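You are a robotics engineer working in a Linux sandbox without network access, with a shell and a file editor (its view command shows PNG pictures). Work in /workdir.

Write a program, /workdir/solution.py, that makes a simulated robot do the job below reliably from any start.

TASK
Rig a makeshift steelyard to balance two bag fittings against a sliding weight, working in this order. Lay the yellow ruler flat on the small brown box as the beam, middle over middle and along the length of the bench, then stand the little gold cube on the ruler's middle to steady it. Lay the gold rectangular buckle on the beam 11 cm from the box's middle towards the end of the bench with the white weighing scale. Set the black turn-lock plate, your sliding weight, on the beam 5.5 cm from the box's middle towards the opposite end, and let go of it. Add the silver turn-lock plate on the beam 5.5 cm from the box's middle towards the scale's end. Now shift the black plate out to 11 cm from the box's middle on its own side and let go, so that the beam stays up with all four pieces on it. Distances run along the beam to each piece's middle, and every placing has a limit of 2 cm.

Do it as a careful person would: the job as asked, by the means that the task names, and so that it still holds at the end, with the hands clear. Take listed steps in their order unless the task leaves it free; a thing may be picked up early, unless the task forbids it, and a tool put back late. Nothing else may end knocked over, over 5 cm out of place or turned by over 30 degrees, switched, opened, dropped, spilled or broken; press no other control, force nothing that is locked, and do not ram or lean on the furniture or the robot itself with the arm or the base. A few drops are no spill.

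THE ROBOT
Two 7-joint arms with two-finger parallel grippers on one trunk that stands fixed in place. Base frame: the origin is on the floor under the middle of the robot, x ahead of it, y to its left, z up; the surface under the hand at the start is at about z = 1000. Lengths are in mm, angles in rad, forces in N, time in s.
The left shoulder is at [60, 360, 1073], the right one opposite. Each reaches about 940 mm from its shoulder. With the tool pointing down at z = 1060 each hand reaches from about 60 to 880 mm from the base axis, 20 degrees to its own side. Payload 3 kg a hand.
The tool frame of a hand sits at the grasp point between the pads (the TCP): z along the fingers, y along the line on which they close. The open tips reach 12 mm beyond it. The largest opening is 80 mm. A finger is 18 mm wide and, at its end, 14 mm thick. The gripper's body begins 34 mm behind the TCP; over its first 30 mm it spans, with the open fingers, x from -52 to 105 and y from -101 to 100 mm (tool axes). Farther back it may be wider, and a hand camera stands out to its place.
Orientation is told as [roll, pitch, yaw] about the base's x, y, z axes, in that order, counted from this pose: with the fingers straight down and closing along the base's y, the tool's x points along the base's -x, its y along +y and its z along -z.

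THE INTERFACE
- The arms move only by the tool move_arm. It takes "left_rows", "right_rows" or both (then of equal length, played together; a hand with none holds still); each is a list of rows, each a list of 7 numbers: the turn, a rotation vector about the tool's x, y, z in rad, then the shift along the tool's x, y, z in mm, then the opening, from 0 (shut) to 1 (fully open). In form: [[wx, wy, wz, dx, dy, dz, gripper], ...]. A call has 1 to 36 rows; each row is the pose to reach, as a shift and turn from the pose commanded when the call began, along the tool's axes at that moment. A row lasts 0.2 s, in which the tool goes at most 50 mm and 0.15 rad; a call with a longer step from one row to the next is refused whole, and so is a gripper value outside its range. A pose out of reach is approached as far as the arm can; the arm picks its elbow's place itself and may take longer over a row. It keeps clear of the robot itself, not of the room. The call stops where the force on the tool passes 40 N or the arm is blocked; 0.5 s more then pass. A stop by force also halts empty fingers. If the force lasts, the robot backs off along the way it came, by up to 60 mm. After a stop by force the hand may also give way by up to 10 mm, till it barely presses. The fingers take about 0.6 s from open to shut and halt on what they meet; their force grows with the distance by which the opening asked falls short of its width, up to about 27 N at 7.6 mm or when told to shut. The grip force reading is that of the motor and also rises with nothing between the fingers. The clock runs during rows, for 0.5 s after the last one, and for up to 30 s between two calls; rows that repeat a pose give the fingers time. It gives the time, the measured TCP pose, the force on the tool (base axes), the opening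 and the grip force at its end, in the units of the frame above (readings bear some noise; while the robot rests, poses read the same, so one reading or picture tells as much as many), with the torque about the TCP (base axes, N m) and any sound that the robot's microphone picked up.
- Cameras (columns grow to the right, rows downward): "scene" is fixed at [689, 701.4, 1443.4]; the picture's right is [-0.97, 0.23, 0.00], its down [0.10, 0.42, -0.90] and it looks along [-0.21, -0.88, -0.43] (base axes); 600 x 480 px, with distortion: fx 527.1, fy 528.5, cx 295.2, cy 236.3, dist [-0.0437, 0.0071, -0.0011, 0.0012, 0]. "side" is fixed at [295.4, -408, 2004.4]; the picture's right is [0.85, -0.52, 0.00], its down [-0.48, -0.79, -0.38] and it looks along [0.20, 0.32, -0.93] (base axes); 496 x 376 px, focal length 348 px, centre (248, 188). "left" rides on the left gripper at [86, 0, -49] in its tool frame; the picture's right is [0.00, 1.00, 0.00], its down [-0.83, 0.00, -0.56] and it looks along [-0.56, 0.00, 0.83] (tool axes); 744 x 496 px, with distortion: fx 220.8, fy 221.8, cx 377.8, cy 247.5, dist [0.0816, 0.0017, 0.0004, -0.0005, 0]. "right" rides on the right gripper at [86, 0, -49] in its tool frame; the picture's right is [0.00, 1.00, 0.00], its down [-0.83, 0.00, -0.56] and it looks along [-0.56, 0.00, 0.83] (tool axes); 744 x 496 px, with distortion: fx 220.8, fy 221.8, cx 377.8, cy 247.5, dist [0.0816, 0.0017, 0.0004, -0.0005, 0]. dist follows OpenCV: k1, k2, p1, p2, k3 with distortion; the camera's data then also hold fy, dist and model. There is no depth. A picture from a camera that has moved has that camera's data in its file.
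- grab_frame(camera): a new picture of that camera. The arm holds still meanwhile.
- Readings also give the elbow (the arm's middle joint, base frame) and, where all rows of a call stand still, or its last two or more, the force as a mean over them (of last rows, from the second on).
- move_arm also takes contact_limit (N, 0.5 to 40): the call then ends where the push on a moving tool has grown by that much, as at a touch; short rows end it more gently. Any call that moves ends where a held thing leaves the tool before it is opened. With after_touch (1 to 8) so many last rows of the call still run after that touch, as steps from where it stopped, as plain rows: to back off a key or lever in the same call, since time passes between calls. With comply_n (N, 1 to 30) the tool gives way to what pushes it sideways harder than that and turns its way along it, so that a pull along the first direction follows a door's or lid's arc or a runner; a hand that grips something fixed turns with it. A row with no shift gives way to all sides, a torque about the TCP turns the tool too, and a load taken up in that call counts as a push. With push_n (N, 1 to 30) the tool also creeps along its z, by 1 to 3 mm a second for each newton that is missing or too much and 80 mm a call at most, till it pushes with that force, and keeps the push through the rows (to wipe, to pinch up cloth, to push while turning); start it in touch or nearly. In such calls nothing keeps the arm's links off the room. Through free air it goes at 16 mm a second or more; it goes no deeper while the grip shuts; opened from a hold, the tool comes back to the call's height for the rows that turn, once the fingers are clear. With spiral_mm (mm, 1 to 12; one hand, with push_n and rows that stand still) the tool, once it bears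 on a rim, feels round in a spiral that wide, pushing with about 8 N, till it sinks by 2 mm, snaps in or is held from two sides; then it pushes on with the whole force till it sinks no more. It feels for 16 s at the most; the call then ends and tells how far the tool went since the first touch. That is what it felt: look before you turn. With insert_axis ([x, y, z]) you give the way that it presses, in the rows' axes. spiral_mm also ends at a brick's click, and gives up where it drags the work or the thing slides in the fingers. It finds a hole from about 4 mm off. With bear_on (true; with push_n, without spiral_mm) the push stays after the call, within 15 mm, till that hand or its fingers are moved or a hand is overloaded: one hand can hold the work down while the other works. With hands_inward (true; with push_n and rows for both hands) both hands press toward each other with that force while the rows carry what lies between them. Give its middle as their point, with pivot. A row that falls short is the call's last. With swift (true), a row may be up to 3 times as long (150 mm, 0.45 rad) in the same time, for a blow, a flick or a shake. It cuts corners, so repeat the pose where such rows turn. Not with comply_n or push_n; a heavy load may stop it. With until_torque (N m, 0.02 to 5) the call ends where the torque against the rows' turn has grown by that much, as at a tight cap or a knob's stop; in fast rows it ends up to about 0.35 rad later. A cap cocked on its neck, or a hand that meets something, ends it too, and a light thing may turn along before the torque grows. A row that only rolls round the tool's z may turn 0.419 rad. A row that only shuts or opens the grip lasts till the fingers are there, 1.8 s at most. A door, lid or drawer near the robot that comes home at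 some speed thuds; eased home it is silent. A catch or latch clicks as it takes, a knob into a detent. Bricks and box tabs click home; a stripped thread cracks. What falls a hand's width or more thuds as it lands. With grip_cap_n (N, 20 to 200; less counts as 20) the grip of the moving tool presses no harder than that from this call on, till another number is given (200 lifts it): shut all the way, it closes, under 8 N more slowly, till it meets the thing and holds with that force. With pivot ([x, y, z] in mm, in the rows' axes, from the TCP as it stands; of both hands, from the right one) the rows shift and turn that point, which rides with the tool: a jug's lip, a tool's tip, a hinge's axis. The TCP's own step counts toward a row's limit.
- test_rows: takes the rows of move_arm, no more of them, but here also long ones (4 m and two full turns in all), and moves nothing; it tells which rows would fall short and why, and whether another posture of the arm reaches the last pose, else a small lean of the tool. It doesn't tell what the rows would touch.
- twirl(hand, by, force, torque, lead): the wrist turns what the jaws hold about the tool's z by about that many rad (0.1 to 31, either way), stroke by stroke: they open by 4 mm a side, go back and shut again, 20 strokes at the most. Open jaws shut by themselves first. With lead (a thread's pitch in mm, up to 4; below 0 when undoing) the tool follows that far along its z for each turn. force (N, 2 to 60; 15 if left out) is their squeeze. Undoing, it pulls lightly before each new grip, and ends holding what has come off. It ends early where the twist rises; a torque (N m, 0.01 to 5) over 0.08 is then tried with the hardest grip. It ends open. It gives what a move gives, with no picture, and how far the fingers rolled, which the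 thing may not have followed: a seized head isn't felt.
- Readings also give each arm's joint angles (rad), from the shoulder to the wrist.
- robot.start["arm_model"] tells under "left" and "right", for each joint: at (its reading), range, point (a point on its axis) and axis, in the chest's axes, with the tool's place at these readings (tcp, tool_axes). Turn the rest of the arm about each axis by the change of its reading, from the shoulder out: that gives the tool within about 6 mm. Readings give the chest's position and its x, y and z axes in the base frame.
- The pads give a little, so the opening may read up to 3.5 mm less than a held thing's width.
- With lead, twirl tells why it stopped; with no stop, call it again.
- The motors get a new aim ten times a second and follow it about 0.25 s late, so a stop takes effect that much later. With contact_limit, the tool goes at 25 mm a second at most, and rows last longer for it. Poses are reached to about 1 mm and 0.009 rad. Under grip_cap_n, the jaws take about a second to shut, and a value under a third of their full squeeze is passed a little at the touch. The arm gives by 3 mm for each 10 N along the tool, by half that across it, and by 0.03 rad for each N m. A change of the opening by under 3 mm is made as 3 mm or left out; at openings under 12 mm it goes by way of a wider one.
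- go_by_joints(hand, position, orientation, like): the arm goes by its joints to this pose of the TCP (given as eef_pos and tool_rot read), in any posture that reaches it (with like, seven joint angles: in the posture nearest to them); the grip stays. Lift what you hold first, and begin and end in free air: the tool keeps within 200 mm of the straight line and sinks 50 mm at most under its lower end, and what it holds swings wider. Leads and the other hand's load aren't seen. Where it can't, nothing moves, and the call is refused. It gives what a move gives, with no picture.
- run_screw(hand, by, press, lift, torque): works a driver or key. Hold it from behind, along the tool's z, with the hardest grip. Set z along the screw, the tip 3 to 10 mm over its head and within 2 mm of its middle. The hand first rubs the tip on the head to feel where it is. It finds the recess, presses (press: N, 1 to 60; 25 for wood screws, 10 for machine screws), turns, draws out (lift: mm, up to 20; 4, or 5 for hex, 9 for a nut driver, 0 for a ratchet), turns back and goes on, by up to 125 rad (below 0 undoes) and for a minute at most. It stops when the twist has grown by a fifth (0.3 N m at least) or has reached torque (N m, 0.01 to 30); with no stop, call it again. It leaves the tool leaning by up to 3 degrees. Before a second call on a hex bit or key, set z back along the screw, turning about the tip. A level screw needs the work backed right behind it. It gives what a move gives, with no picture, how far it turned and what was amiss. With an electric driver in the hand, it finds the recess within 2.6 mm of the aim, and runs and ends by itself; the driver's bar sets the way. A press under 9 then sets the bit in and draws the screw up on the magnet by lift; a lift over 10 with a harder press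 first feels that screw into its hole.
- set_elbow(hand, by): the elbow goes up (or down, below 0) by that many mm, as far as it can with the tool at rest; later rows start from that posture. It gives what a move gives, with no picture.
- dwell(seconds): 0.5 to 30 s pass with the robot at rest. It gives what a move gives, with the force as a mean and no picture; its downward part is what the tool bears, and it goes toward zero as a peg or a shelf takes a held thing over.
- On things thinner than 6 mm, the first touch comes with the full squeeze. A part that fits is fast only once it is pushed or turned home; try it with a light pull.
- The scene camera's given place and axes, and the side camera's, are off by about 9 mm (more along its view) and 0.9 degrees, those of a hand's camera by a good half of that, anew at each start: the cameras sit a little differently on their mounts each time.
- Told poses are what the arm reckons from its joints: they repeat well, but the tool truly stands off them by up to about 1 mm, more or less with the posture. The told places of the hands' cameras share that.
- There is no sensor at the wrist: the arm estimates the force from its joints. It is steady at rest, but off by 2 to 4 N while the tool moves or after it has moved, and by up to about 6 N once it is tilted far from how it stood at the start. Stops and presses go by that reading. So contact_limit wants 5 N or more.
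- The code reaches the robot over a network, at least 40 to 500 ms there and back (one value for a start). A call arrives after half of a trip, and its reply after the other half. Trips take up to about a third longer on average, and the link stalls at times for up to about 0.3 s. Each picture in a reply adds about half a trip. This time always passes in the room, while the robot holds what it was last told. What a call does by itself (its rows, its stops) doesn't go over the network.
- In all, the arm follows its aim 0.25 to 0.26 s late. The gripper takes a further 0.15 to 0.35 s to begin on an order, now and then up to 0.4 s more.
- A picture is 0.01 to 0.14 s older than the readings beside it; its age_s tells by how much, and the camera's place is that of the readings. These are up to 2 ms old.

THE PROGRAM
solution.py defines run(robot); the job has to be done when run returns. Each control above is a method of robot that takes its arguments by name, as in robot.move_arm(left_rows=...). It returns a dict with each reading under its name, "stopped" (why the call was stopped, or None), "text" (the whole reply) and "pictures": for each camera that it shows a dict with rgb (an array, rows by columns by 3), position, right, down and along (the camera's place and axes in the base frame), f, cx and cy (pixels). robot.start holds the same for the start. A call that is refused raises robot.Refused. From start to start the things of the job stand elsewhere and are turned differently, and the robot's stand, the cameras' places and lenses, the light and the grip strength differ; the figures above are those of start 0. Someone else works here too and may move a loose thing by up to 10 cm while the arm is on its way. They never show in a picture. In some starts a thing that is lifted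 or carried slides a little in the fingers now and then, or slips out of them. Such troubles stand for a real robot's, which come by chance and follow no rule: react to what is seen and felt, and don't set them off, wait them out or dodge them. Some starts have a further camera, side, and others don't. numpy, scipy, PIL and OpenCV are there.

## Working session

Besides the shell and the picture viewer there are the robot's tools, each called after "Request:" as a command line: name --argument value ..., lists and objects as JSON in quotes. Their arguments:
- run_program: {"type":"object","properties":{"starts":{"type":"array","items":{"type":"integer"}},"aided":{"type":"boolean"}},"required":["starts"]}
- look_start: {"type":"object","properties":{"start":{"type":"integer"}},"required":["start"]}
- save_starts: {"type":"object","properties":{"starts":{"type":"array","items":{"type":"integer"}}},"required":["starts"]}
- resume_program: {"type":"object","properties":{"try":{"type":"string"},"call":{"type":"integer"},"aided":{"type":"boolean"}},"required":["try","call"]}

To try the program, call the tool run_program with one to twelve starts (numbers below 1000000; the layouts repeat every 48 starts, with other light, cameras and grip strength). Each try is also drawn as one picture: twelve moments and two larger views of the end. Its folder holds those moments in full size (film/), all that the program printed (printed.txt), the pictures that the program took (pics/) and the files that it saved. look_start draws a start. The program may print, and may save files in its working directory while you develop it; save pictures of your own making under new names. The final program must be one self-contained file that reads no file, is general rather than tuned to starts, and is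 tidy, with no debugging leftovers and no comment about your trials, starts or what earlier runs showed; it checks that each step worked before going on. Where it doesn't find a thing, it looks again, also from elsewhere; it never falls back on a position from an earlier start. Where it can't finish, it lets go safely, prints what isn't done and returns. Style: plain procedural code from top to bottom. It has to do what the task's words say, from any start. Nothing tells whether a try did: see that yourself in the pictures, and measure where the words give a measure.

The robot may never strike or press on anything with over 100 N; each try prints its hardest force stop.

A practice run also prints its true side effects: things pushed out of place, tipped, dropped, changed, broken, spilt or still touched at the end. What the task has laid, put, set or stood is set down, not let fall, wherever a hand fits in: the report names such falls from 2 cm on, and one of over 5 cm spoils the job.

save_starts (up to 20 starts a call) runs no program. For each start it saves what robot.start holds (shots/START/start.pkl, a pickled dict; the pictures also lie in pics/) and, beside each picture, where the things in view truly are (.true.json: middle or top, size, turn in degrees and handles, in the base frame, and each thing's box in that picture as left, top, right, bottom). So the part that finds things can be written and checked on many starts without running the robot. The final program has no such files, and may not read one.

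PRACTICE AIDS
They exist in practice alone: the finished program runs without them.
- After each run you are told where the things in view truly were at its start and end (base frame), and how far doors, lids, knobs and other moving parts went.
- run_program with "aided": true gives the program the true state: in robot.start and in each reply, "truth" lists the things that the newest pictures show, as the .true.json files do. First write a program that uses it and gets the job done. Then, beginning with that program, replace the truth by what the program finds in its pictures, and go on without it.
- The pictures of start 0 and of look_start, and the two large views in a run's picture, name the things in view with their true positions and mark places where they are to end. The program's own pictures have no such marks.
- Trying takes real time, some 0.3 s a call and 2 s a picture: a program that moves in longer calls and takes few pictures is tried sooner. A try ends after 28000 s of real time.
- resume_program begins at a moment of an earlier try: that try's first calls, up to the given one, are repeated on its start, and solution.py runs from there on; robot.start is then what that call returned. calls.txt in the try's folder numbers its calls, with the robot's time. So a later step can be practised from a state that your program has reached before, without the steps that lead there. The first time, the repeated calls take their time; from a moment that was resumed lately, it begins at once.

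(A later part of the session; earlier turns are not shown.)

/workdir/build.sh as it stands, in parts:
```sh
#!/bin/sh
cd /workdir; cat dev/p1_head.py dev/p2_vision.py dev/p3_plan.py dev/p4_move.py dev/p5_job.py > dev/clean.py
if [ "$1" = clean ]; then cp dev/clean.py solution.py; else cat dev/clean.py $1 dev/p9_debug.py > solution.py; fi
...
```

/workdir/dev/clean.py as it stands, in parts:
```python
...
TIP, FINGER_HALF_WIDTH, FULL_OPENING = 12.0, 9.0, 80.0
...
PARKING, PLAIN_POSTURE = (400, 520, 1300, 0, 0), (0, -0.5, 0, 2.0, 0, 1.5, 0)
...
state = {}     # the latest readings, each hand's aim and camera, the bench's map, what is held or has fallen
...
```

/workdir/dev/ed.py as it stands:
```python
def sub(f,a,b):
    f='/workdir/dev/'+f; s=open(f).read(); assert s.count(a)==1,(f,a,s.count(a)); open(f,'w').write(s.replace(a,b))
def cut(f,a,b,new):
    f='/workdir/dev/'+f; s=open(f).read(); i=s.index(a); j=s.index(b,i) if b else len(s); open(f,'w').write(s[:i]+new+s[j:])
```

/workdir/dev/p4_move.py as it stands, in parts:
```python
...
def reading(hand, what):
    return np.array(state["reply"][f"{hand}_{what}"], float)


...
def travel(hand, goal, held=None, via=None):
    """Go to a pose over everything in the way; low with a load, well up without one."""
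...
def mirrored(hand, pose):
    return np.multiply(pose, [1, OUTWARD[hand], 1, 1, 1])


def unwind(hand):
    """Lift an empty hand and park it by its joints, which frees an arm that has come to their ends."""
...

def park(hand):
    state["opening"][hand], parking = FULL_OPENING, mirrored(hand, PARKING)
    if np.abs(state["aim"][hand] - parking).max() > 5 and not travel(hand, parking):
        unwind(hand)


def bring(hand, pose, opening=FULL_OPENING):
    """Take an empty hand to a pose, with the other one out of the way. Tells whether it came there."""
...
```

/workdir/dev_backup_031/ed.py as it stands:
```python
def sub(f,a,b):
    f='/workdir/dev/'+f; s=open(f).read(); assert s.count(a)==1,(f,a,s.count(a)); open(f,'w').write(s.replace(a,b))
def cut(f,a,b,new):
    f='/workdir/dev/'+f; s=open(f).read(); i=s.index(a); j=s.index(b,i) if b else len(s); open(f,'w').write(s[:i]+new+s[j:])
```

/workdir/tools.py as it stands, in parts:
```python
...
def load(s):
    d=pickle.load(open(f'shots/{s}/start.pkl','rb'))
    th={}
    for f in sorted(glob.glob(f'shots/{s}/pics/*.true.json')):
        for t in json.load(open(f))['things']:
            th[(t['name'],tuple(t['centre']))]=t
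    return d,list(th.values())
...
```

```bash
cd /workdir && python - <<'EOF'
exec(open('dev/ed.py').read())
sub('p4_move.py','''def park(hand):
    state["opening"][hand], parking = FULL_OPENING, mirrored(hand, PARKING)
    if np.abs(state["aim"][hand] - parking).max() > 5 and not travel(hand, parking):
        unwind(hand)
''','''def park(hand):
    """Take an empty hand out of the way, and reset an arm whose shoulder has wound up on its trips."""
    state["opening"][hand], parking = FULL_OPENING, mirrored(hand, PARKING)
    if np.abs(state["aim"][hand] - parking).max() > 5:
        if not travel(hand, parking) or abs(reading(hand, "joint angles")[0]) > 0.4:
            unwind(hand)
''')
EOF
./build.sh dev/p8_near.py
```

```text
1317 solution.py
```

Request:
run_program --starts '[201,208,212,213,214,215,216,217,218,219,220,221]' --aided true

```text
start 201: the program ran to its end; ended at 491 s after 186 calls; force stops 0; side effects: none; picture: runs/041_start201/film.png
truly, at the start (base frame, mm): ruler middle [606.0, -528.0, 1001.0], turned -90.0 degrees; small brown box middle [670.0, -50.0, 1035.0], turned -90.0 degrees; letter die middle [605.0, -182.0, 1011.0], turned 72.0 degrees; buckle middle [716.0, 146.0, 1002.0], turned 136.0 degrees; turn-lock plate middle [590.0, 200.0, 1008.0], turned -90.0 degrees; turn-lock plate middle [510.0, -40.0, 1008.0], turned -90.0 degrees; counting scale tare key middle [553.0, 488.0, 1050.0], slid to -0.0 (shut 0.0, open 2.0)
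truly, at the end (base frame, mm): ruler middle [669.0, -57.0, 1071.0], turned 91.0 degrees; small brown box middle [670.0, -50.0, 1035.0], turned -90.0 degrees; letter die middle [669.0, -50.0, 1084.0], turned 91.0 degrees; buckle middle [667.0, 60.0, 1075.0], turned -88.0 degrees; turn-lock plate middle [670.0, -161.0, 1081.0], turned -89.0 degrees; turn-lock plate middle [668.0, 2.0, 1081.0], turned 91.0 degrees; counting scale pan middle [708.0, 620.0, 1099.0], slid to 0.5 (shut -2.0, open 12.0); counting scale middle [680.0, 620.0, 1040.0], turned -90.0 degrees; parcel tape roll middle [620.0, -800.0, 1072.0], turned 91.0 degrees
truly, parts that move: counting scale tare key slides from 0 (shut) to 2 (open) mm: -0 at the start, -0 to -0 on the way, -0 at the end; counting scale pan slides from -2 (shut) to 12 (open) mm: 0.5 at the start, 0.5 to 0.5 on the way, 0.5 at the end; sample key slides from 0 (shut) to 2 (open) mm: -0 at the start, -0 to -0 on the way, -0 at the end
The silver plate was not picked up; looking for it again.
Done: the beam is up with all four pieces in their places.

start 208: the program ran to its end; ended at 843 s after 328 calls; force stops 0; side effects: none; picture: runs/041_start208/film.png
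truly, at the start (base frame, mm): ruler middle [541.0, -224.0, 1001.0], turned -90.0 degrees; small brown box middle [670.0, 0.0, 1035.0], turned -90.0 degrees; letter die middle [640.0, -315.0, 1011.0], turned -117.0 degrees; buckle middle [515.0, 321.0, 1002.0], turned -39.0 degrees; turn-lock plate middle [590.0, 250.0, 1008.0], turned -90.0 degrees; turn-lock plate middle [510.0, 10.0, 1008.0], turned -90.0 degrees; counting scale tare key middle [553.0, 538.0, 1050.0], slid to -0.0 (shut 0.0, open 2.0); sample key middle [553.0, 566.0, 1050.0], slid to -0.0 (shut 0.0, open 2.0)
truly, at the end (base frame, mm): ruler middle [671.0, 3.0, 1071.0], turned -90.0 degrees; small brown box middle [670.0, 0.0, 1035.0], turned -90.0 degrees; letter die middle [670.0, 1.0, 1084.0], turned -89.0 degrees; buckle middle [673.0, 109.0, 1075.0], turned -90.0 degrees; turn-lock plate middle [671.0, -111.0, 1081.0], turned -90.0 degrees; turn-lock plate middle [673.0, 54.0, 1081.0], turned -90.0 degrees; parcel tape roll middle [620.0, -750.0, 1072.0], turned 91.0 degrees; parcel tape roll middle [620.0, -750.0, 1024.0], turned 37.0 degrees
truly, parts that move: counting scale tare key slides from 0 (shut) to 2 (open) mm: -0 at the start, -0 to -0 on the way, -0 at the end; sample key slides from 0 (shut) to 2 (open) mm: -0 at the start, -0 to -0 on the way, -0 at the end; counting scale pan slides from -2 (shut) to 12 (open) mm: 0.5 at the start, 0.5 to 0.5 on the way, 0.5 at the end
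The buckle fell from the fingers; looking for it.
The black plate fell from the fingers; looking for it.
Done: the beam is up with all four pieces in their places.

start 212: the program ran to its end; ended at 471 s after 168 calls; force stops 0; side effects: none; picture: runs/041_start212/film.png
truly, at the start (base frame, mm): ruler middle [583.0, -241.0, 1001.0], turned -90.0 degrees; small brown box middle [720.0, 0.0, 1035.0], turned -90.0 degrees; letter die middle [808.0, -298.0, 1011.0], turned -100.0 degrees; buckle middle [554.0, 173.0, 1002.0], turned 164.0 degrees; turn-lock plate middle [640.0, 250.0, 1008.0], turned -90.0 degrees; turn-lock plate middle [560.0, 10.0, 1008.0], turned -90.0 degrees; counting scale tare key middle [603.0, 538.0, 1050.0], slid to -0.0 (shut 0.0, open 2.0); sample key middle [603.0, 566.0, 1050.0], slid to -0.0 (shut 0.0, open 2.0)
truly, at the end (base frame, mm): ruler middle [721.0, -2.0, 1071.0], turned -90.0 degrees; small brown box middle [720.0, 0.0, 1035.0], turned -90.0 degrees; letter die middle [722.0, 0.0, 1084.0], turned -90.0 degrees; buckle middle [721.0, 112.0, 1075.0], turned 91.0 degrees; turn-lock plate middle [724.0, -110.0, 1081.0], turned -90.0 degrees; turn-lock plate middle [721.0, 58.0, 1081.0], turned -90.0 degrees; parcel tape roll middle [670.0, -750.0, 1072.0], turned 91.0 degrees
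truly, parts that move: counting scale tare key slides from 0 (shut) to 2 (open) mm: -0 at the start, -0 to -0 on the way, -0 at the end; sample key slides from 0 (shut) to 2 (open) mm: -0 at the start, -0 to -0 on the way, -0 at the end; counting scale pan slides from -2 (shut) to 12 (open) mm: 0.5 at the start, 0.5 to 0.5 on the way, 0.5 at the end
The buckle was not picked up; looking for it again.
The black plate was not picked up; looking for it again.
Done: the beam is up with all four pieces in their places.

start 213: the program ran to its end; ended at 589 s after 259 calls; force stops 0; side effects: none; picture: runs/041_start213/film.png
truly, at the start (base frame, mm): ruler middle [680.0, -369.0, 1001.0], turned -90.0 degrees; small brown box middle [670.0, 0.0, 1035.0], turned -90.0 degrees; letter die middle [810.0, -308.0, 1011.0], turned -8.0 degrees; buckle middle [466.0, 226.0, 1002.0], turned 141.0 degrees; turn-lock plate middle [590.0, 250.0, 1008.0], turned -90.0 degrees; turn-lock plate middle [510.0, 10.0, 1008.0], turned -90.0 degrees; counting scale tare key middle [553.0, 538.0, 1050.0], slid to -0.0 (shut 0.0, open 2.0); sample key middle [553.0, 566.0, 1050.0], slid to -0.0 (shut 0.0, open 2.0); parcel tape roll middle [620.0, -750.0, 1072.0], turned 91.0 degrees
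truly, at the end (base frame, mm): ruler middle [672.0, 0.0, 1071.0], turned 90.0 degrees; small brown box middle [670.0, 0.0, 1035.0], turned -90.0 degrees; letter die middle [670.0, 1.0, 1084.0], turned 1.0 degrees; buckle middle [672.0, 110.0, 1075.0], turned 90.0 degrees; turn-lock plate middle [674.0, -111.0, 1081.0], turned -89.0 degrees; turn-lock plate middle [670.0, 52.0, 1081.0], turned -89.0 degrees; counting scale tare key middle [553.0, 538.0, 1050.0], slid to -0.0 (shut 0.0, open 2.0); eyelet box middle [735.0, 650.0, 1170.0], turned -87.0 degrees; parcel tape roll middle [620.0, -750.0, 1072.0], turned 91.0 degrees; counting scale pan middle [708.0, 670.0, 1099.0], slid to 0.5 (shut -2.0, open 12.0); zip stop box middle [735.0, 650.0, 1126.0], turned -93.0 degrees; counting scale middle [680.0, 670.0, 1040.0], turned -90.0 degrees; parcel tape roll middle [620.0, -750.0, 1024.0], turned 37.0 degrees
truly, parts that move: counting scale tare key slides from 0 (shut) to 2 (open) mm: -0 at the start, -0 to -0 on the way, -0 at the end; sample key slides from 0 (shut) to 2 (open) mm: -0 at the start, -0 to -0 on the way, -0 at the end; counting scale pan slides from -2 (shut) to 12 (open) mm: 0.5 at the start, 0.5 to 0.5 on the way, 0.5 at the end
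The black plate was not picked up; looking for it again.
Done: the beam is up with all four pieces in their places.

start 214: the program ran to its end; ended at 577 s after 243 calls; force stops 0; side effects: none; picture: runs/041_start214/film.png
truly, at the start (base frame, mm): ruler middle [686.0, -379.0, 1001.0], turned -90.0 degrees; small brown box middle [670.0, 50.0, 1035.0], turned -90.0 degrees; letter die middle [793.0, -61.0, 1011.0], turned 108.0 degrees; buckle middle [517.0, 1.0, 1002.0], turned 96.0 degrees; turn-lock plate middle [590.0, 300.0, 1008.0], turned -90.0 degrees; turn-lock plate middle [510.0, 60.0, 1008.0], turned -90.0 degrees; counting scale tare key middle [553.0, 588.0, 1050.0], slid to -0.0 (shut 0.0, open 2.0); sample key middle [553.0, 616.0, 1050.0], slid to -0.0 (shut 0.0, open 2.0)
truly, at the end (base frame, mm): ruler middle [670.0, 47.0, 1071.0], turned 91.0 degrees; small brown box middle [670.0, 50.0, 1035.0], turned -90.0 degrees; letter die middle [668.0, 49.0, 1084.0], turned 0.0 degrees; buckle middle [667.0, 159.0, 1075.0], turned -89.0 degrees; turn-lock plate middle [672.0, -59.0, 1081.0], turned -88.0 degrees; turn-lock plate middle [668.0, 105.0, 1081.0], turned 90.0 degrees; parcel tape roll middle [620.0, -700.0, 1072.0], turned 91.0 degrees; parcel tape roll middle [620.0, -700.0, 1024.0], turned 37.0 degrees; small tape roll middle [550.0, -871.0, 1081.0], turned -90.0 degrees
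truly, parts that move: counting scale tare key slides from 0 (shut) to 2 (open) mm: -0 at the start, -0 to -0 on the way, -0 at the end; sample key slides from 0 (shut) to 2 (open) mm: -0 at the start, -0 to -0 on the way, -0 at the end; counting scale pan slides from -2 (shut) to 12 (open) mm: 0.5 at the start, 0.5 to 0.5 on the way, 0.5 at the end
The buckle was not picked up; looking for it again.
The black plate was not picked up; looking for it again.
The silver plate was not picked up; looking for it again.
The silver plate was not picked up; looking for it again.
Done: the beam is up with all four pieces in their places.

start 215: the program ran to its end; ended at 486 s after 180 calls; force stops 0; side effects: none; picture: runs/041_start215/film.png
truly, at the start (base frame, mm): ruler middle [479.0, -239.0, 1001.0], turned -90.0 degrees; small brown box middle [670.0, 0.0, 1035.0], turned -90.0 degrees; letter die middle [645.0, -339.0, 1011.0], turned 54.0 degrees; buckle middle [594.0, 84.0, 1002.0], turned 66.0 degrees; turn-lock plate middle [590.0, 250.0, 1008.0], turned -90.0 degrees; turn-lock plate middle [510.0, 10.0, 1008.0], turned -90.0 degrees; counting scale tare key middle [553.0, 538.0, 1050.0], slid to -0.0 (shut 0.0, open 2.0)
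truly, at the end (base frame, mm): ruler middle [671.0, 0.0, 1071.0], turned -90.0 degrees; small brown box middle [670.0, 0.0, 1035.0], turned -90.0 degrees; letter die middle [672.0, -1.0, 1084.0], turned 90.0 degrees; buckle middle [673.0, 110.0, 1075.0], turned 91.0 degrees; turn-lock plate middle [673.0, -111.0, 1081.0], turned -90.0 degrees; turn-lock plate middle [673.0, 55.0, 1081.0], turned 90.0 degrees; eyelet box middle [735.0, 650.0, 1170.0], turned -87.0 degrees; parcel tape roll middle [620.0, -750.0, 1072.0], turned 91.0 degrees; parcel tape roll middle [620.0, -750.0, 1024.0], turned 37.0 degrees
truly, parts that move: counting scale tare key slides from 0 (shut) to 2 (open) mm: -0 at the start, -0 to -0 on the way, -0 at the end; sample key slides from 0 (shut) to 2 (open) mm: -0 at the start, -0 to -0 on the way, -0 at the end; counting scale pan slides from -2 (shut) to 12 (open) mm: 0.5 at the start, 0.5 to 0.5 on the way, 0.5 at the end
Done: the beam is up with all four pieces in their places.

start 216: the program ran to its end; ended at 510 s after 200 calls; force stops 0; side effects: none; picture: runs/041_start216/film.png
truly, at the start (base frame, mm): ruler middle [678.0, -176.0, 1001.0], turned -90.0 degrees; small brown box middle [570.0, 0.0, 1035.0], turned -90.0 degrees; letter die middle [433.0, -178.0, 1011.0], turned -19.0 degrees; buckle middle [669.0, 199.0, 1002.0], turned -127.0 degrees; turn-lock plate middle [490.0, 250.0, 1008.0], turned -90.0 degrees; turn-lock plate middle [410.0, 10.0, 1008.0], turned -90.0 degrees; order sheet middle [870.0, -270.0, 1000.0], its own corners [[792.0, -435.0, 1000.0], [999.0, -398.0, 1000.0], [948.0, -106.0, 1000.0], [741.0, -142.0, 1000.0]], 100% lying open; counting scale tare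 key middle [453.0, 538.0, 1050.0], slid to -0.0 (shut 0.0, open 2.0); sample key middle [453.0, 566.0, 1050.0], slid to -0.0 (shut 0.0, open 2.0)
truly, at the end (base frame, mm): ruler middle [570.0, 0.0, 1071.0], turned -91.0 degrees; small brown box middle [570.0, 0.0, 1035.0], turned -90.0 degrees; letter die middle [574.0, 2.0, 1084.0], turned 179.0 degrees; buckle middle [572.0, 111.0, 1075.0], turned -91.0 degrees; turn-lock plate middle [569.0, -110.0, 1081.0], turned -91.0 degrees; turn-lock plate middle [573.0, 57.0, 1081.0], turned -91.0 degrees; counting scale tare key middle [453.0, 538.0, 1050.0], slid to -0.0 (shut 0.0, open 2.0); sample key middle [453.0, 566.0, 1050.0], slid to -0.0 (shut 0.0, open 2.0); eyelet box middle [635.0, 650.0, 1170.0], turned -87.0 degrees; zip stop box middle [635.0, 650.0, 1126.0], turned -93.0 degrees; counting scale pan middle [608.0, 670.0, 1099.0], slid to 0.5 (shut -2.0, open 12.0); parcel tape roll middle [520.0, -750.0, 1072.0], turned 91.0 degrees; counting scale middle [580.0, 670.0, 1040.0], turned -90.0 degrees; parcel tape roll middle [520.0, -750.0, 1024.0], turned 37.0 degrees; parcel tape roll middle [671.0, -721.0, 1072.0], turned -71.0 degrees; lid middle [670.0, -830.0, 1222.0], turned -90.0 degrees
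truly, parts that move: counting scale tare key slides from 0 (shut) to 2 (open) mm: -0 at the start, -0 to -0 on the way, -0 at the end; sample key slides from 0 (shut) to 2 (open) mm: -0 at the start, -0 to -0 on the way, -0 at the end; counting scale pan slides from -2 (shut) to 12 (open) mm: 0.5 at the start, 0.5 to 0.5 on the way, 0.5 at the end
Done: the beam is up with all four pieces in their places.

start 217: the program ran to its end; ended at 398 s after 150 calls; force stops 0; side effects: none; picture: runs/041_start217/film.png
truly, at the start (base frame, mm): ruler middle [721.0, -301.0, 1001.0], turned -90.0 degrees; small brown box middle [670.0, 100.0, 1035.0], turned -90.0 degrees; letter die middle [488.0, -161.0, 1011.0], turned 119.0 degrees; buckle middle [556.0, 279.0, 1002.0], turned 96.0 degrees; turn-lock plate middle [590.0, 350.0, 1008.0], turned -90.0 degrees; turn-lock plate middle [510.0, 110.0, 1008.0], turned -90.0 degrees; counting scale tare key middle [553.0, 638.0, 1050.0], slid to -0.0 (shut 0.0, open 2.0)
truly, at the end (base frame, mm): ruler middle [669.0, 101.0, 1071.0], turned -90.0 degrees; small brown box middle [670.0, 100.0, 1035.0], turned -90.0 degrees; letter die middle [669.0, 100.0, 1084.0], turned 180.0 degrees; buckle middle [671.0, 211.0, 1075.0], turned 90.0 degrees; turn-lock plate middle [672.0, -8.0, 1081.0], turned -90.0 degrees; turn-lock plate middle [667.0, 155.0, 1081.0], turned -90.0 degrees; parcel tape roll middle [620.0, -650.0, 1072.0], turned 91.0 degrees; parcel tape roll middle [620.0, -650.0, 1024.0], turned 37.0 degrees; small tape roll middle [550.0, -821.0, 1081.0], turned -90.0 degrees; eyelet box middle [735.0, 750.0, 1170.0], turned -87.0 degrees; lid middle [770.0, -730.0, 1222.0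], turned -90.0 degrees; tape stand middle [550.0, -830.0, 1057.0], turned -90.0 degrees; zip stop box middle [735.0, 750.0, 1126.0], turned -93.0 degrees; counting scale pan middle [708.0, 770.0, 1099.0], slid to 0.5 (shut -2.0, open 12.0); parcel tape roll middle [771.0, -621.0, 1072.0], turned -71.0 degrees
truly, parts that move: counting scale tare key slides from 0 (shut) to 2 (open) mm: -0 at the start, -0 to -0 on the way, -0 at the end; sample key slides from 0 (shut) to 2 (open) mm: -0 at the start, -0 to -0 on the way, -0 at the end; counting scale pan slides from -2 (shut) to 12 (open) mm: 0.5 at the start, 0.5 to 0.5 on the way, 0.5 at the end
The cube was not picked up; looking for it again.
Done: the beam is up with all four pieces in their places.

start 218: the program ran to its end; ended at 429 s after 153 calls; force stops 0; side effects: rule on the floor; rule was dropped, not set down; picture: runs/041_start218/film.png
truly, at the start (base frame, mm): ruler middle [510.0, -340.0, 1001.0], turned -90.0 degrees; small brown box middle [670.0, 50.0, 1035.0], turned -90.0 degrees; letter die middle [495.0, -95.0, 1011.0], turned -91.0 degrees; buckle middle [658.0, 211.0, 1002.0], turned 11.0 degrees; turn-lock plate middle [590.0, 300.0, 1008.0], turned -90.0 degrees; turn-lock plate middle [510.0, 60.0, 1008.0], turned -90.0 degrees; counting scale tare key middle [553.0, 588.0, 1050.0], slid to -0.0 (shut 0.0, open 2.0); sample key middle [553.0, 616.0, 1050.0], slid to -0.0 (shut 0.0, open 2.0)
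truly, at the end (base frame, mm): ruler middle [267.0, 311.0, 1.0], turned -145.0 degrees; small brown box middle [611.0, 121.0, 1035.0], turned -93.0 degrees; letter die middle [634.0, -70.0, 1011.0], turned -110.0 degrees; buckle middle [559.0, 8.0, 1002.0], turned 43.0 degrees; turn-lock plate middle [590.0, 300.0, 1008.0], turned -90.0 degrees; turn-lock plate middle [550.0, 68.0, 1008.0], turned -83.0 degrees; parcel tape roll middle [620.0, -700.0, 1072.0], turned 91.0 degrees; parcel tape roll middle [620.0, -700.0, 1024.0], turned 37.0 degrees; eyelet box middle [735.0, 700.0, 1170.0], turned -87.0 degrees; zip stop box middle [735.0, 700.0, 1126.0], turned -93.0 degrees; counting scale pan middle [708.0, 720.0, 1099.0], slid to 0.5 (shut -2.0, open 12.0); counting scale middle [680.0, 720.0, 1040.0], turned -90.0 degrees; small tape roll middle [550.0, -871.0, 1081.0], turned -90.0 degrees
truly, parts that move: counting scale tare key slides from 0 (shut) to 2 (open) mm: -0 at the start, -0 to -0 on the way, -0 at the end; sample key slides from 0 (shut) to 2 (open) mm: -0 at the start, -0 to -0 on the way, -0 at the end; counting scale pan slides from -2 (shut) to 12 (open) mm: 0.5 at the start, 0.5 to 0.5 on the way, 0.5 at the end
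The ruler fell from the fingers; looking for it.
The ruler was not picked up; looking for it again.
The ruler was not picked up; looking for it again.
The ruler fell from the fingers; looking for it.
Not finished, as the ruler was not found. Not done: ruler at 0 mm, cube at 0 mm, buckle at 110 mm, black plate at -55 mm, silver plate at 55 mm, black plate at -110 mm.

start 219: the program ran to its end; ended at 693 s after 272 calls; force stops 0; side effects: none; picture: runs/041_start219/film.png
truly, at the start (base frame, mm): ruler middle [586.0, -412.0, 1001.0], turned -90.0 degrees; small brown box middle [720.0, 50.0, 1035.0], turned -90.0 degrees; letter die middle [805.0, -162.0, 1011.0], turned -163.0 degrees; buckle middle [739.0, 144.0, 1002.0], turned 101.0 degrees; turn-lock plate middle [640.0, 300.0, 1008.0], turned -90.0 degrees; turn-lock plate middle [560.0, 60.0, 1008.0], turned -90.0 degrees; counting scale tare key middle [603.0, 588.0, 1050.0], slid to -0.0 (shut 0.0, open 2.0)
truly, at the end (base frame, mm): ruler middle [720.0, 48.0, 1071.0], turned 90.0 degrees; small brown box middle [720.0, 50.0, 1035.0], turned -90.0 degrees; letter die middle [720.0, 50.0, 1084.0], turned -90.0 degrees; buckle middle [719.0, 160.0, 1075.0], turned 90.0 degrees; turn-lock plate middle [721.0, -61.0, 1081.0], turned -90.0 degrees; turn-lock plate middle [720.0, 106.0, 1081.0], turned -90.0 degrees; parcel tape roll middle [670.0, -700.0, 1072.0], turned 91.0 degrees; parcel tape roll middle [670.0, -700.0, 1024.0], turned 37.0 degrees
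truly, parts that move: counting scale tare key slides from 0 (shut) to 2 (open) mm: -0 at the start, -0 to -0 on the way, -0 at the end; sample key slides from 0 (shut) to 2 (open) mm: -0 at the start, -0 to -0 on the way, -0 at the end; counting scale pan slides from -2 (shut) to 12 (open) mm: 0.5 at the start, 0.5 to 0.5 on the way, 0.5 at the end
The buckle was not picked up; looking for it again.
Done: the beam is up with all four pieces in their places.

start 220: the program ran to its end; ended at 1123 s after 414 calls; force stops 0; side effects: none; picture: runs/041_start220/film.png
truly, at the start (base frame, mm): ruler middle [481.0, -135.0, 1001.0], turned -90.0 degrees; small brown box middle [570.0, -100.0, 1035.0], turned -90.0 degrees; letter die middle [416.0, -181.0, 1011.0], turned -161.0 degrees; buckle middle [644.0, 139.0, 1002.0], turned 177.0 degrees; turn-lock plate middle [490.0, 150.0, 1008.0], turned -90.0 degrees; turn-lock plate middle [410.0, -90.0, 1008.0], turned -90.0 degrees; order sheet middle [870.0, -370.0, 1000.0], its own corners [[792.0, -534.0, 1000.0], [999.0, -498.0, 1000.0], [948.0, -206.0, 1000.0], [741.0, -242.0, 1000.0]], 100% lying open; counting scale tare key middle [453.0, 438.0, 1050.0], slid to -0.0 (shut 0.0, open 2.0); sample key middle [453.0, 466.0, 1050.0], slid to -0.0 (shut 0.0, open 2.0); eyelet box middle [635.0, 550.0, 1170.0], turned -87.0 degrees
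truly, at the end (base frame, mm): ruler middle [571.0, -99.0, 1071.0], turned -90.0 degrees; small brown box middle [570.0, -100.0, 1035.0], turned -90.0 degrees; letter die middle [571.0, -100.0, 1084.0], turned -90.0 degrees; buckle middle [573.0, 11.0, 1075.0], turned 90.0 degrees; turn-lock plate middle [574.0, -210.0, 1081.0], turned -90.0 degrees; turn-lock plate middle [571.0, -44.0, 1081.0], turned -89.0 degrees; eyelet box middle [635.0, 550.0, 1170.0], turned -87.0 degrees; counting scale pan middle [608.0, 570.0, 1099.0], slid to 0.5 (shut -2.0, open 12.0); zip stop box middle [635.0, 550.0, 1126.0], turned -93.0 degrees; counting scale middle [580.0, 570.0, 1040.0], turned -90.0 degrees; parcel tape roll middle [520.0, -850.0, 1072.0], turned 91.0 degrees; parcel tape roll middle [520.0, -850.0, 1024.0], turned 37.0 degrees
truly, parts that move: counting scale tare key slides from 0 (shut) to 2 (open) mm: -0 at the start, -0 to -0 on the way, -0 at the end; sample key slides from 0 (shut) to 2 (open) mm: -0 at the start, -0 to -0 on the way, -0 at the end; counting scale pan slides from -2 (shut) to 12 (open) mm: 0.5 at the start, 0.5 to 0.5 on the way, 0.5 at the end
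The black plate was not picked up; looking for it again.
The black plate was not picked up; looking for it again.
The black plate was not picked up; looking for it again.
The black plate was not picked up; looking for it again.
The black plate was not picked up; looking for it again.
The black plate was not picked up; looking for it again.
The black plate was not picked up; looking for it again.
The black plate was not picked up; looking for it again.
The black plate was not picked up; looking for it again.
The black plate was not picked up; looking for it again.
The black plate was not picked up; looking for it again.
Done: the beam is up with all four pieces in their places.

start 221: the program ran to its end; ended at 435 s after 182 calls; force stops 0; side effects: none; picture: runs/041_start221/film.png
truly, at the start (base frame, mm): ruler middle [389.0, -231.0, 1001.0], turned -90.0 degrees; small brown box middle [570.0, 0.0, 1035.0], turned -90.0 degrees; letter die middle [702.0, -52.0, 1011.0], turned 147.0 degrees; buckle middle [611.0, 256.0, 1002.0], turned -34.0 degrees; turn-lock plate middle [490.0, 250.0, 1008.0], turned -90.0 degrees; turn-lock plate middle [410.0, 10.0, 1008.0], turned -90.0 degrees; counting scale tare key middle [453.0, 538.0, 1050.0], slid to -0.0 (shut 0.0, open 2.0); sample key middle [453.0, 566.0, 1050.0], slid to -0.0 (shut 0.0, open 2.0); order sheet middle [870.0, -270.0, 1000.0], its own corners [[792.0, -435.0, 1000.0], [999.0, -398.0, 1000.0], [948.0, -106.0, 1000.0], [741.0, -142.0, 1000.0]], 100% lying open
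truly, at the end (base frame, mm): ruler middle [570.0, -2.0, 1071.0], turned -91.0 degrees; small brown box middle [570.0, 0.0, 1035.0], turned -90.0 degrees; letter die middle [572.0, 1.0, 1084.0], turned 0.0 degrees; buckle middle [569.0, 111.0, 1075.0], turned -91.0 degrees; turn-lock plate middle [569.0, -111.0, 1081.0], turned -91.0 degrees; turn-lock plate middle [571.0, 58.0, 1081.0], turned -90.0 degrees; eyelet box middle [635.0, 650.0, 1170.0], turned -87.0 degrees; zip stop box middle [635.0, 650.0, 1126.0], turned -93.0 degrees; counting scale pan middle [608.0, 670.0, 1099.0], slid to 0.5 (shut -2.0, open 12.0); parcel tape roll middle [520.0, -750.0, 1072.0], turned 91.0 degrees; counting scale middle [580.0, 670.0, 1040.0], turned -90.0 degrees; parcel tape roll middle [520.0, -750.0, 1024.0], turned 37.0 degrees; parcel tape roll middle [671.0, -721.0, 1072.0], turned -71.0 degrees; lid middle [670.0, -830.0, 1222.0], turned -90.0 degrees; parcel tape roll middle [670.0, -721.0, 1024.0], turned -82.0 degrees
truly, parts that move: counting scale tare key slides from 0 (shut) to 2 (open) mm: -0 at the start, -0 to -0 on the way, -0 at the end; sample key slides from 0 (shut) to 2 (open) mm: -0 at the start, -0 to -0 on the way, -0 at the end; counting scale pan slides from -2 (shut) to 12 (open) mm: 0.5 at the start, 0.5 to 0.5 on the way, 0.5 at the end
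The black plate was not picked up; looking for it again.
Done: the beam is up with all four pieces in their places.
```

```bash
cd /workdir && awk '$1>150 && $1<330' runs/041_start218/dbg.txt | grep -v "UNWIND" | cut -c1-150 | head -70; echo; grep -E "PLAN|pick|check|SHORT|STOP|REACH|set " runs/041_start220/dbg.txt | awk '$1>200' | cut -c1-140 | head -60
```

```text
 154.5   pick True w 21.1 h 0.5 silver plate (510 60 1000 y90) err 0 1 0 a1
 162.8    release silver plate (550 69 1001 y96) err 0 1 -1 a1 ruler tilt 0.0
 167.0   set True
 169.3      #18 see box (610 121 1000 y86) err -1 0 0 a0 fit 0.66 0.6s
 169.3 PLAN 0s ruler 0 -> ruler right turn 0 lean 0 off 0 lift 0 [ 610.3  120.8 1070.     1.6]
 176.3    DRIFT True left [-2.6  -0.8  -1.6   0.01  0.  ]
 182.1      #19 see ruler (509 -337 1000 y89) err -1 3 0 a0 fit 0.72 1.7s
 191.3      #20 see ruler (509 -242 1000 y89) err -1 98 0 a0 BIG fit 0.41 1.2s
 193.8   pick True w 33.0 h 0.5 ruler (509 -340 1000 y89) err -1 0 0 a0
 194.9    STOP stopped in row 26 (right hand): the held thing left the tool; the commanded pose is now th
 200.9    TRAVEL SHORT right [ 591.8   120.1  1092.8     1.57    0.  ] [ 610.34  120.8  1106.5     1.57    0.  ]
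 200.9   set False
 200.9   set False
 203.8   FIND ruler [ 592.  120. 1093.] true [ 553  125 1000  173]
 208.4      #21 see ruler (552 122 1013 y95 p3 r0) err -1 -3 13 a0 TILT 173 BIG fit 0.60 14.6s
 217.3      #22 see ruler (552 103 1017 y281 p5 r0) err -1 -22 17 a6 TILT 173 BIG fit 0.54 10.1s
 225.5      #23 see box (611 121 1000 y86) err 0 0 0 a-1 fit 0.63 0.6s
 225.5 PLAN 3s ruler 0 -> ruler left turn 0 lean 0 off -100 lift 0 [ 610.9  120.8 1070.     4.7]
 241.5      #24 see ruler NONE fit 0.00 3.5s
 241.5    check False ruler moved
 241.5   pick False w 51.0  ruler (552 103 1017 y281 p5 r0) err -1 -22 17 a6 TILT 173 BIG
 241.5   FIND ruler [ 552.  103. 1017.] true [ 553  125 1000  173]
 246.8      #25 see ruler (555 114 1012 y276 p1 r0) err 2 -11 12 a2 TILT 173 BIG fit 0.52 14.1s
 255.6      #26 see ruler (556 110 1012 y277 p1 r0) err 3 -15 12 a3 TILT 173 BIG fit 0.53 10.2s
 255.6 PLAN 4s ruler 0 -> ruler right turn 180 lean 0 off -100 lift 0 [ 610.9  120.8 1070.     4.7]
 274.5      #27 see ruler (548 139 1000 y273) err -5 14 0 a-2 TILT 173 BIG fit 0.47 2.6s
 274.5    check False ruler moved
 274.5   pick False w 51.0  ruler (548 139 1000 y273) err -5 14 0 a-2 TILT 173 BIG
 274.5   FIND ruler [ 548.  139. 1000.] true [ 553  125 1000  173]
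 280.0      #28 see ruler (552 107 1021 y278 p5 r0) err -1 -18 21 a4 TILT 173 BIG fit 0.54 31.7s
 289.4      #29 see ruler (554 105 1012 y280 p4 r0) err 1 -20 12 a6 TILT 173 BIG fit 0.55 17.5s
 289.4 PLAN 3s ruler 0 -> ruler left turn 0 lean 0 off -100 lift 0 [ 610.9  120.8 1070.     4.7]
 308.2      #30 see ruler (554 102 1012 y275 p-1 r0) err 1 -23 12 a0 TILT 173 BIG fit 0.37 0.6s
 317.6   pick True w 32.6 h 0.5 ruler (553 105 1012 y275 p-1 r0) err 1 -20 12 a-1 TILT 170 BIG
 317.6      mark ruler 0.0047
 326.6    STOP stopped in row 7 (left hand): the held thing left the tool; the commanded pose is now the 
 328.5    TRAVEL SHORT left [ 459.7   122.2  1226.9     1.56    0.01] [ 460.87  122.5  1305.      1.57    0.  ]
 328.5   HANDOVER left [412.  242.  919.   -0.1 153.  992. ]
 328.5   set False
 328.5   set False

 214.5   pick True w 33.3 h 0.5 ruler (481 -136 1000 y89) err 0 -1 0 a0
 225.7   set True
 230.3 PLAN 1s cube 0 -> cube right turn 0 lean 0 off 0 lift 4 [ 570.  -100.1 1073.     1.6]
 243.0   pick True w 21.9 h 0.5 cube (416 -181 1000 y17) err 0 0 0 a0
 255.0   set True
 259.8 PLAN 9s buckle 110 -> buckle right turn 0 lean -5 off -10 lift 0 [ 570.2    9.6 1073.     1.6]
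 285.2   pick True w 36.3 h 0.5 buckle (633 -163 1000 y186) err -2 0 0 a-1
 298.6   set True
 303.6 PLAN 20s black plate -55 -> None 
 335.2 PLAN 1s black plate -55 -> black plate right turn 0 lean 0 off 0 lift 7 [ 570.6 -155.6 1073.     1.6]
 349.3    check False black plate moved
 349.3   pick False w 23.4  black plate (572 47 1073 y361) err -18 22 73 a2 BIG
 356.4 PLAN 8s black plate -55 -> black plate right turn 0 lean 15 off -6 lift 7 [ 570.6 -155.6 1073.     1.6]
 365.6   pick False w 23.4  black plate (587 -118 1073 y449) err -3 -143 73 a-89 BIG
 374.6 PLAN 3s black plate -55 -> black plate right turn 0 lean 0 off 6 lift 7 [ 570.6 -155.6 1073.     1.6]
 383.0   pick False w 23.7  black plate (587 -83 1073 y449) err -3 -108 73 a-90 BIG
 392.2 PLAN 10s black plate -55 -> black plate right turn 0 lean 15 off -6 lift 7 [ 570.6 -155.6 1073.     1.6]
 401.6   pick False w 24.0  black plate (587 -118 1073 y449) err -3 -143 73 a-89 BIG
 411.4 PLAN 2s black plate -55 -> black plate right turn 0 lean 0 off 6 lift 7 [ 570.6 -155.6 1073.     1.6]
 419.3   pick False w 23.1  black plate (588 -82 1073 y449) err -2 -107 73 a-90 BIG
 428.5 PLAN 10s black plate -55 -> black plate left turn 180 lean 0 off -6 lift 7 [ 570.6 -155.6 1073.     1.6]
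 450.2    check False black plate moved
 459.6   pick False w 24.0  black plate (587 -83 1073 y448) err -3 -108 73 a90 BIG
 466.8 PLAN 3s black plate -55 -> black plate right turn 230 lean 0 off 0 lift 9 [ 751.6 -129.9 1000.     1.6]
 485.5   pick False w 71.4  black plate (588 -116 1073 y450) err -2 -141 73 a-88 BIG
 492.8 PLAN 4s black plate -55 -> black plate left turn 180 lean 0 off -6 lift 7 [ 570.6 -155.6 1073.     1.6]
 518.7    check False gone black plate (591 -79 1070 y450) err 1 -104 70 a-89 BIG
 521.8   pick False w 23.1  black plate (591 -79 1070 y450) err 1 -104 70 a-89 BIG
 529.4 PLAN 3s black plate -55 -> black plate right turn 230 lean 0 off 0 lift 9 [ 751.6 -129.9 1000.     1.6]
 551.7   pick False w 71.4  black plate (587 -116 1073 y452) err -3 -141 73 a-87 BIG
 559.2 PLAN 4s black plate -55 -> black plate left turn 180 lean 0 off -6 lift 7 [ 570.6 -155.6 1073.     1.6]
 576.2   pick False w 23.7  black plate (587 -82 1073 y449) err -3 -107 73 a-89 BIG
 585.0 PLAN 2s black plate -55 -> black plate right turn 230 lean 0 off 0 lift 9 [ 751.6 -129.9 1000.     1.6]
 600.4   pick False w 71.4  black plate (590 -117 1070 y450) err 0 -142 70 a-89 BIG
 633.4 PLAN 4s black plate -55 -> None 
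 679.9 PLAN 4s black plate -55 -> None 
 679.9 PLAN 10s ruler 0 -> buckle left turn 180 lean 0 off 0 lift 0 [ 391.1   18.8 1000.     1.6]
 708.4   pick True w 36.3 h 0.5 buckle (572 9 1073 y91) err -1 3 0 a-1
 719.4   set True
 723.9 PLAN 8s ruler 0 -> cube right turn 270 lean 0 off 0 lift 4 [ 751.   -98.  1000.     1.6]
 758.9   pick True w 21.9 h 0.5 cube (571 -101 1073 y89) err 0 1 0 a0
 769.7   set True
 772.8 PLAN 8s ruler 0 -> ruler right turn 0 lean 0 off 0 lift 0 [ 421.3 -280.7 1000.     1.6]
 798.2   pick True w 33.3 h 0.5 ruler (570 -99 1070 y88) err 0 -1 0 a0
 810.3   set True
 814.6 PLAN 4s ruler 0 -> silver plate right turn 0 lean 40 off 0 lift 7 [ 751.  -219.5 1000.     1.6]
 833.7   pick True w 5.4 h 0.5 silver plate (533 -176 1000 y288) err 0 0 0 a-1
 852.1   set True
 857.9 PLAN 2s ruler 0 -> black plate left turn 90 lean 0 off 0 lift 7 [ 750.1   80.4 1000.     4.7]
 880.7   pick True w 21.3 h 0.5 black plate (590 23 1000 y539) err 0 -2 0 a1
 894.6   set True
 898.3 PLAN 1s ruler 0 -> ruler right turn 0 lean 0 off 0 lift 0 [ 570.7 -100.  1070.     1.6]
 924.1   pick True w 33.0 h 0.5 ruler (422 -281 1000 y90) err -1 -1 0 a0
 936.5   set True
 941.2 PLAN 0s cube 0 -> cube right turn 270 lean 0 off 0 lift 4 [ 571.6 -100.3 1073.     1.6]
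 954.2   pick True w 21.9 h 0.5 cube (752 -99 1000 y90) err 1 0 0 a0
 964.4   set True
 966.6 PLAN 0s buckle 110 -> buckle left turn 180 lean 0 off 0 lift 0 [ 573.2    9.7 1073.     1.6]
 992.9   pick True w 36.0 h 0.9 buckle (392 14 1000 y91) err 1 -2 0 a1
1003.4   set True
```

View /workdir/runs/041_start218/film.png

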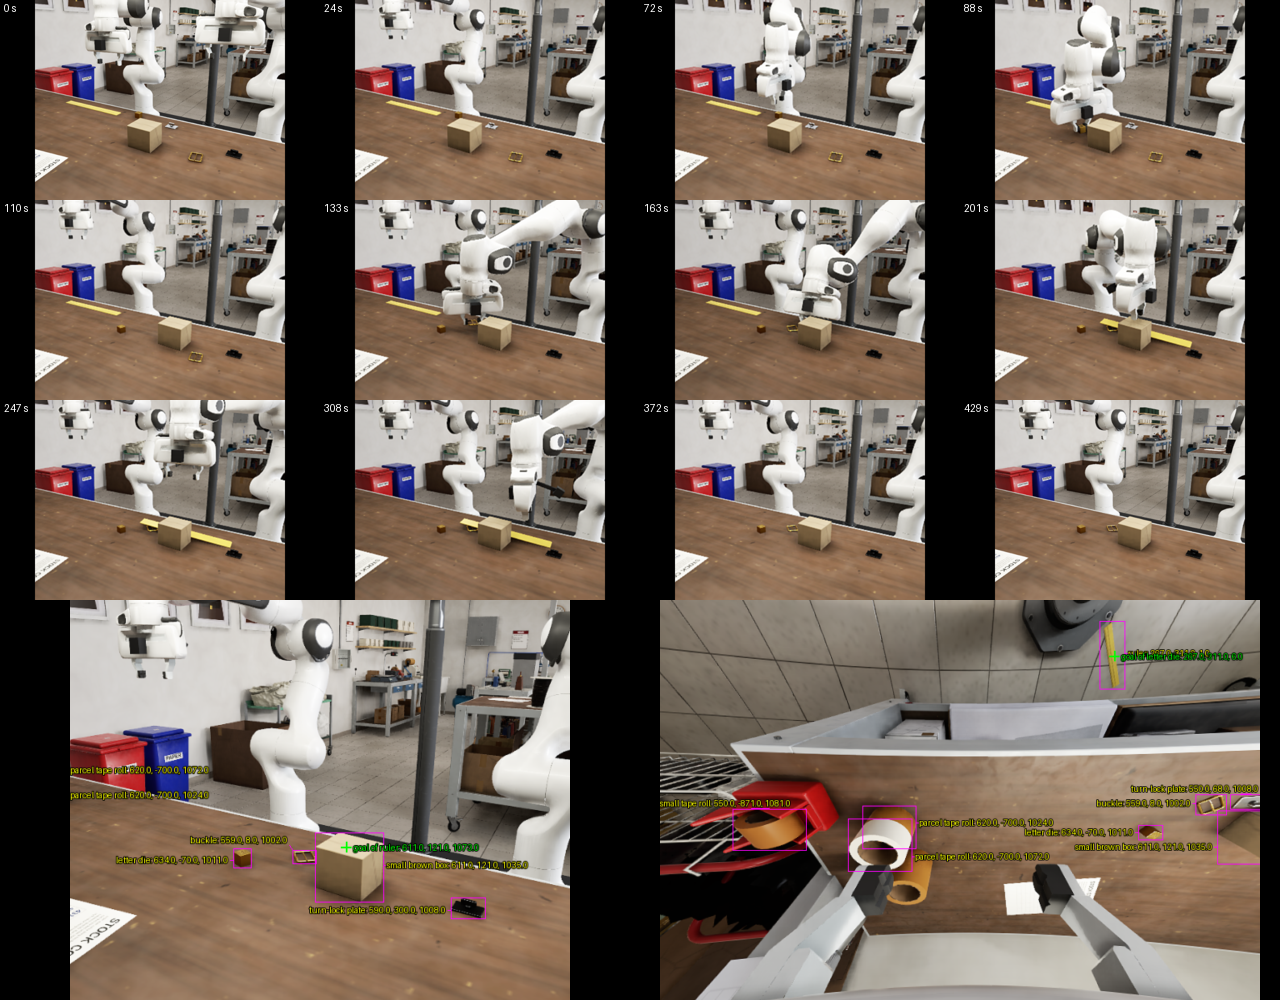

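```bash
cd /workdir && awk '$1>303 && $1<402' runs/041_start220/dbg.txt | cut -c1-130; awk '$1>600 && $1<682' runs/041_start220/dbg.txt | cut -c1-130; python - <<'EOF'
import pickle,cv2,numpy as np,glob
L=pickle.load(open('runs/041_start220/log2.pkl','rb'))
ims=[]
for i,e in enumerate(L['log']):
    if 303<e['time']<375:
        p=e['pic']; im=cv2.imdecode(p['rgb'],1)[...,::-1].copy()
        A=np.array([p['right'],p['down'],p['along']])
        for P,c in ((e['truth']['black plate'][:3],(0,255,0)),(L['log'][i+1]['places']['black plate'][:3],(0,0,255))):
            q=A@(P-p['position']); cv2.circle(im,(int(p['cx']+p['f']*q[0]/q[2]),int(p['cy']+p['f']*q[1]/q[2])),4,c,1)
        im=cv2.resize(im,(496,331)); cv2.putText(im,'#%d'%i,(5,20),0,0.6,(0,0,255),2); ims.append(im)
while len(ims)%3: ims.append(np.zeros_like(ims[0]))
cv2.imwrite('v/m.png',np.vstack([np.hstack(ims[i:i+3]) for i in range(0,len(ims),3)]))
for f in sorted(glob.glob('runs/041*/log2.pkl')):
    L=pickle.load(open(f,'rb')); print(f[9:18], np.round(L['state']['front']), L['log'][0]['truth'].get('box',np.zeros(2))[:2], end='; ')
EOF
```

```text
 303.6      #26 see box (572 -101 1000 y89) err 2 -1 0 a0 fit 0.53 0.9s
 303.6      #26 see ruler (571 -99 1070 y90) err 1 -1 0 a-1 fit 0.49 1.7s
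 303.6      #26 see cube (573 -101 1070 y90) err 3 0 -3 a0 fit 0.61 0.5s
 303.6      #26 see buckle (570 6 1073 y89) err -1 -1 0 a-1 fit 0.41 1.3s
 303.6 PLAN 20s black plate -55 -> None 
 303.6   FIND black plate [ 590.   26. 1000.] true [ 590   25 1000    0]
 313.0      #27 see black plate NONE fit 0.00 3.5s
 318.1      #28 see black plate NONE fit 0.00 5.7s
 332.0      #29 see black plate (592 24 1000 y359) err 2 -1 0 a0 fit 0.36 3.0s
 335.2      #30 see black plate (572 47 1073 y361) err -18 22 73 a2 BIG fit 0.49 1.7s
 335.2 PLAN 1s black plate -55 -> black plate right turn 0 lean 0 off 0 lift 7 [ 570.6 -155.6 1073.     1.6]
 349.3      #31 see black plate NONE fit 0.00 0.7s
 349.3    check False black plate moved
 349.3   pick False w 23.4  black plate (572 47 1073 y361) err -18 22 73 a2 BIG
 349.3   FIND black plate [ 572.   47. 1073.] true [ 590   25 1000    0]
 352.6      #32 see black plate (587 -79 1073 y447) err -3 -104 73 a89 BIG fit 0.41 4.1s
 356.4      #33 see black plate (587 -118 1073 y449) err -3 -143 73 a-89 BIG fit 0.39 2.2s
 356.4 PLAN 8s black plate -55 -> black plate right turn 0 lean 15 off -6 lift 7 [ 570.6 -155.6 1073.     1.6]
 365.6      #34 see black plate NONE fit 0.00 0.8s
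 365.6   pick False w 23.4  black plate (587 -118 1073 y449) err -3 -143 73 a-89 BIG
 365.6   FIND black plate [ 587. -118. 1073.] true [ 590   25 1000    0]
 372.1      #35 see black plate (588 -119 1073 y449) err -2 -144 73 a-89 BIG fit 0.39 2.8s
 374.6      #36 see black plate (587 -83 1073 y449) err -3 -108 73 a-90 BIG fit 0.38 1.1s
 374.6 PLAN 3s black plate -55 -> black plate right turn 0 lean 0 off 6 lift 7 [ 570.6 -155.6 1073.     1.6]
 383.0      #37 see black plate NONE fit 0.00 1.6s
 383.0   pick False w 23.7  black plate (587 -83 1073 y449) err -3 -108 73 a-90 BIG
 383.0   FIND black plate [ 587.  -83. 1073.] true [ 590   25 1000    0]
 389.7      #38 see black plate (588 -81 1073 y449) err -2 -106 73 a-90 BIG fit 0.38 2.7s
 392.2      #39 see black plate (587 -118 1073 y449) err -3 -143 73 a-89 BIG fit 0.38 2.7s
 392.2 PLAN 10s black plate -55 -> black plate right turn 0 lean 15 off -6 lift 7 [ 570.6 -155.6 1073.     1.6]
 401.6      #40 see black plate NONE fit 0.00 0.7s
 401.6   pick False w 24.0  black plate (587 -118 1073 y449) err -3 -143 73 a-89 BIG
 401.6   FIND black plate [ 587. -118. 1073.] true [ 590   25 1000    0]
 600.4      #62 see black plate NONE fit 0.00 0.7s
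 600.4   pick False w 71.4  black plate (590 -117 1070 y450) err 0 -142 70 a-89 BIG
 600.4   FIND black plate [ 590. -117. 1070.] true [ 590   25 1000    0]
 604.7      #63 see black plate NONE fit 0.00 1.1s
 610.0      #64 see black plate NONE fit 0.00 1.3s
 618.0      #65 see black plate NONE fit 0.00 1.4s
 629.3      #66 see black plate (591 27 1000 y538) err 1 2 0 a0 fit 0.72 1.2s
 633.4      #67 see black plate (590 25 1000 y539) err 0 0 0 a0 fit 0.61 0.5s
 633.4 PLAN 4s black plate -55 -> None 
 633.4   FIND black plate [ 590.   25. 1000.] true [ 590   25 1000    0]
 645.0    DRIFT True right [ 2.13 -0.96  0.6   0.    0.  ]
 646.7      #68 see black plate NONE fit 0.00 0.9s
 651.8      #69 see black plate NONE fit 0.00 1.1s
 661.0    DRIFT True right [-2.2   1.    0.2  -0.    0.01]
 668.8      #70 see black plate NONE fit 0.00 0.9s
 676.4      #71 see black plate (591 25 1000 y539) err 1 0 0 a0 fit 0.60 1.4s
 679.9      #72 see black plate (590 25 1000 y539) err 0 0 0 a0 fit 0.64 0.5s
 679.9 PLAN 4s black plate -55 -> None 
 679.9 PLAN 10s ruler 0 -> buckle left turn 180 lean 0 off 0 lift 0 [ 391.1   18.8 1000.     1.6]
start201/ [440. 189.] [670. -50.]; start208/ [ 441. -357.] [670.   0.]; start212/ [ 492. -143.] [720.   0.]; start213/ [ 442. -130.] [670.   0.]; start214/ [438. 592.] [670.  50.]; start215/ [ 443. -371.] [670.   0.]; start216/ [332. -73.] [570.   0.]; start217/ [ 442. -503.] [670. 100.]; start218/ [439.   7.] [670.  50.]; start219/ [492. 330.] [720.  50.]; start220/ [ 341. -316.] [ 570. -100.]; start221/ [339. 221.] [570.   0.]; 
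```

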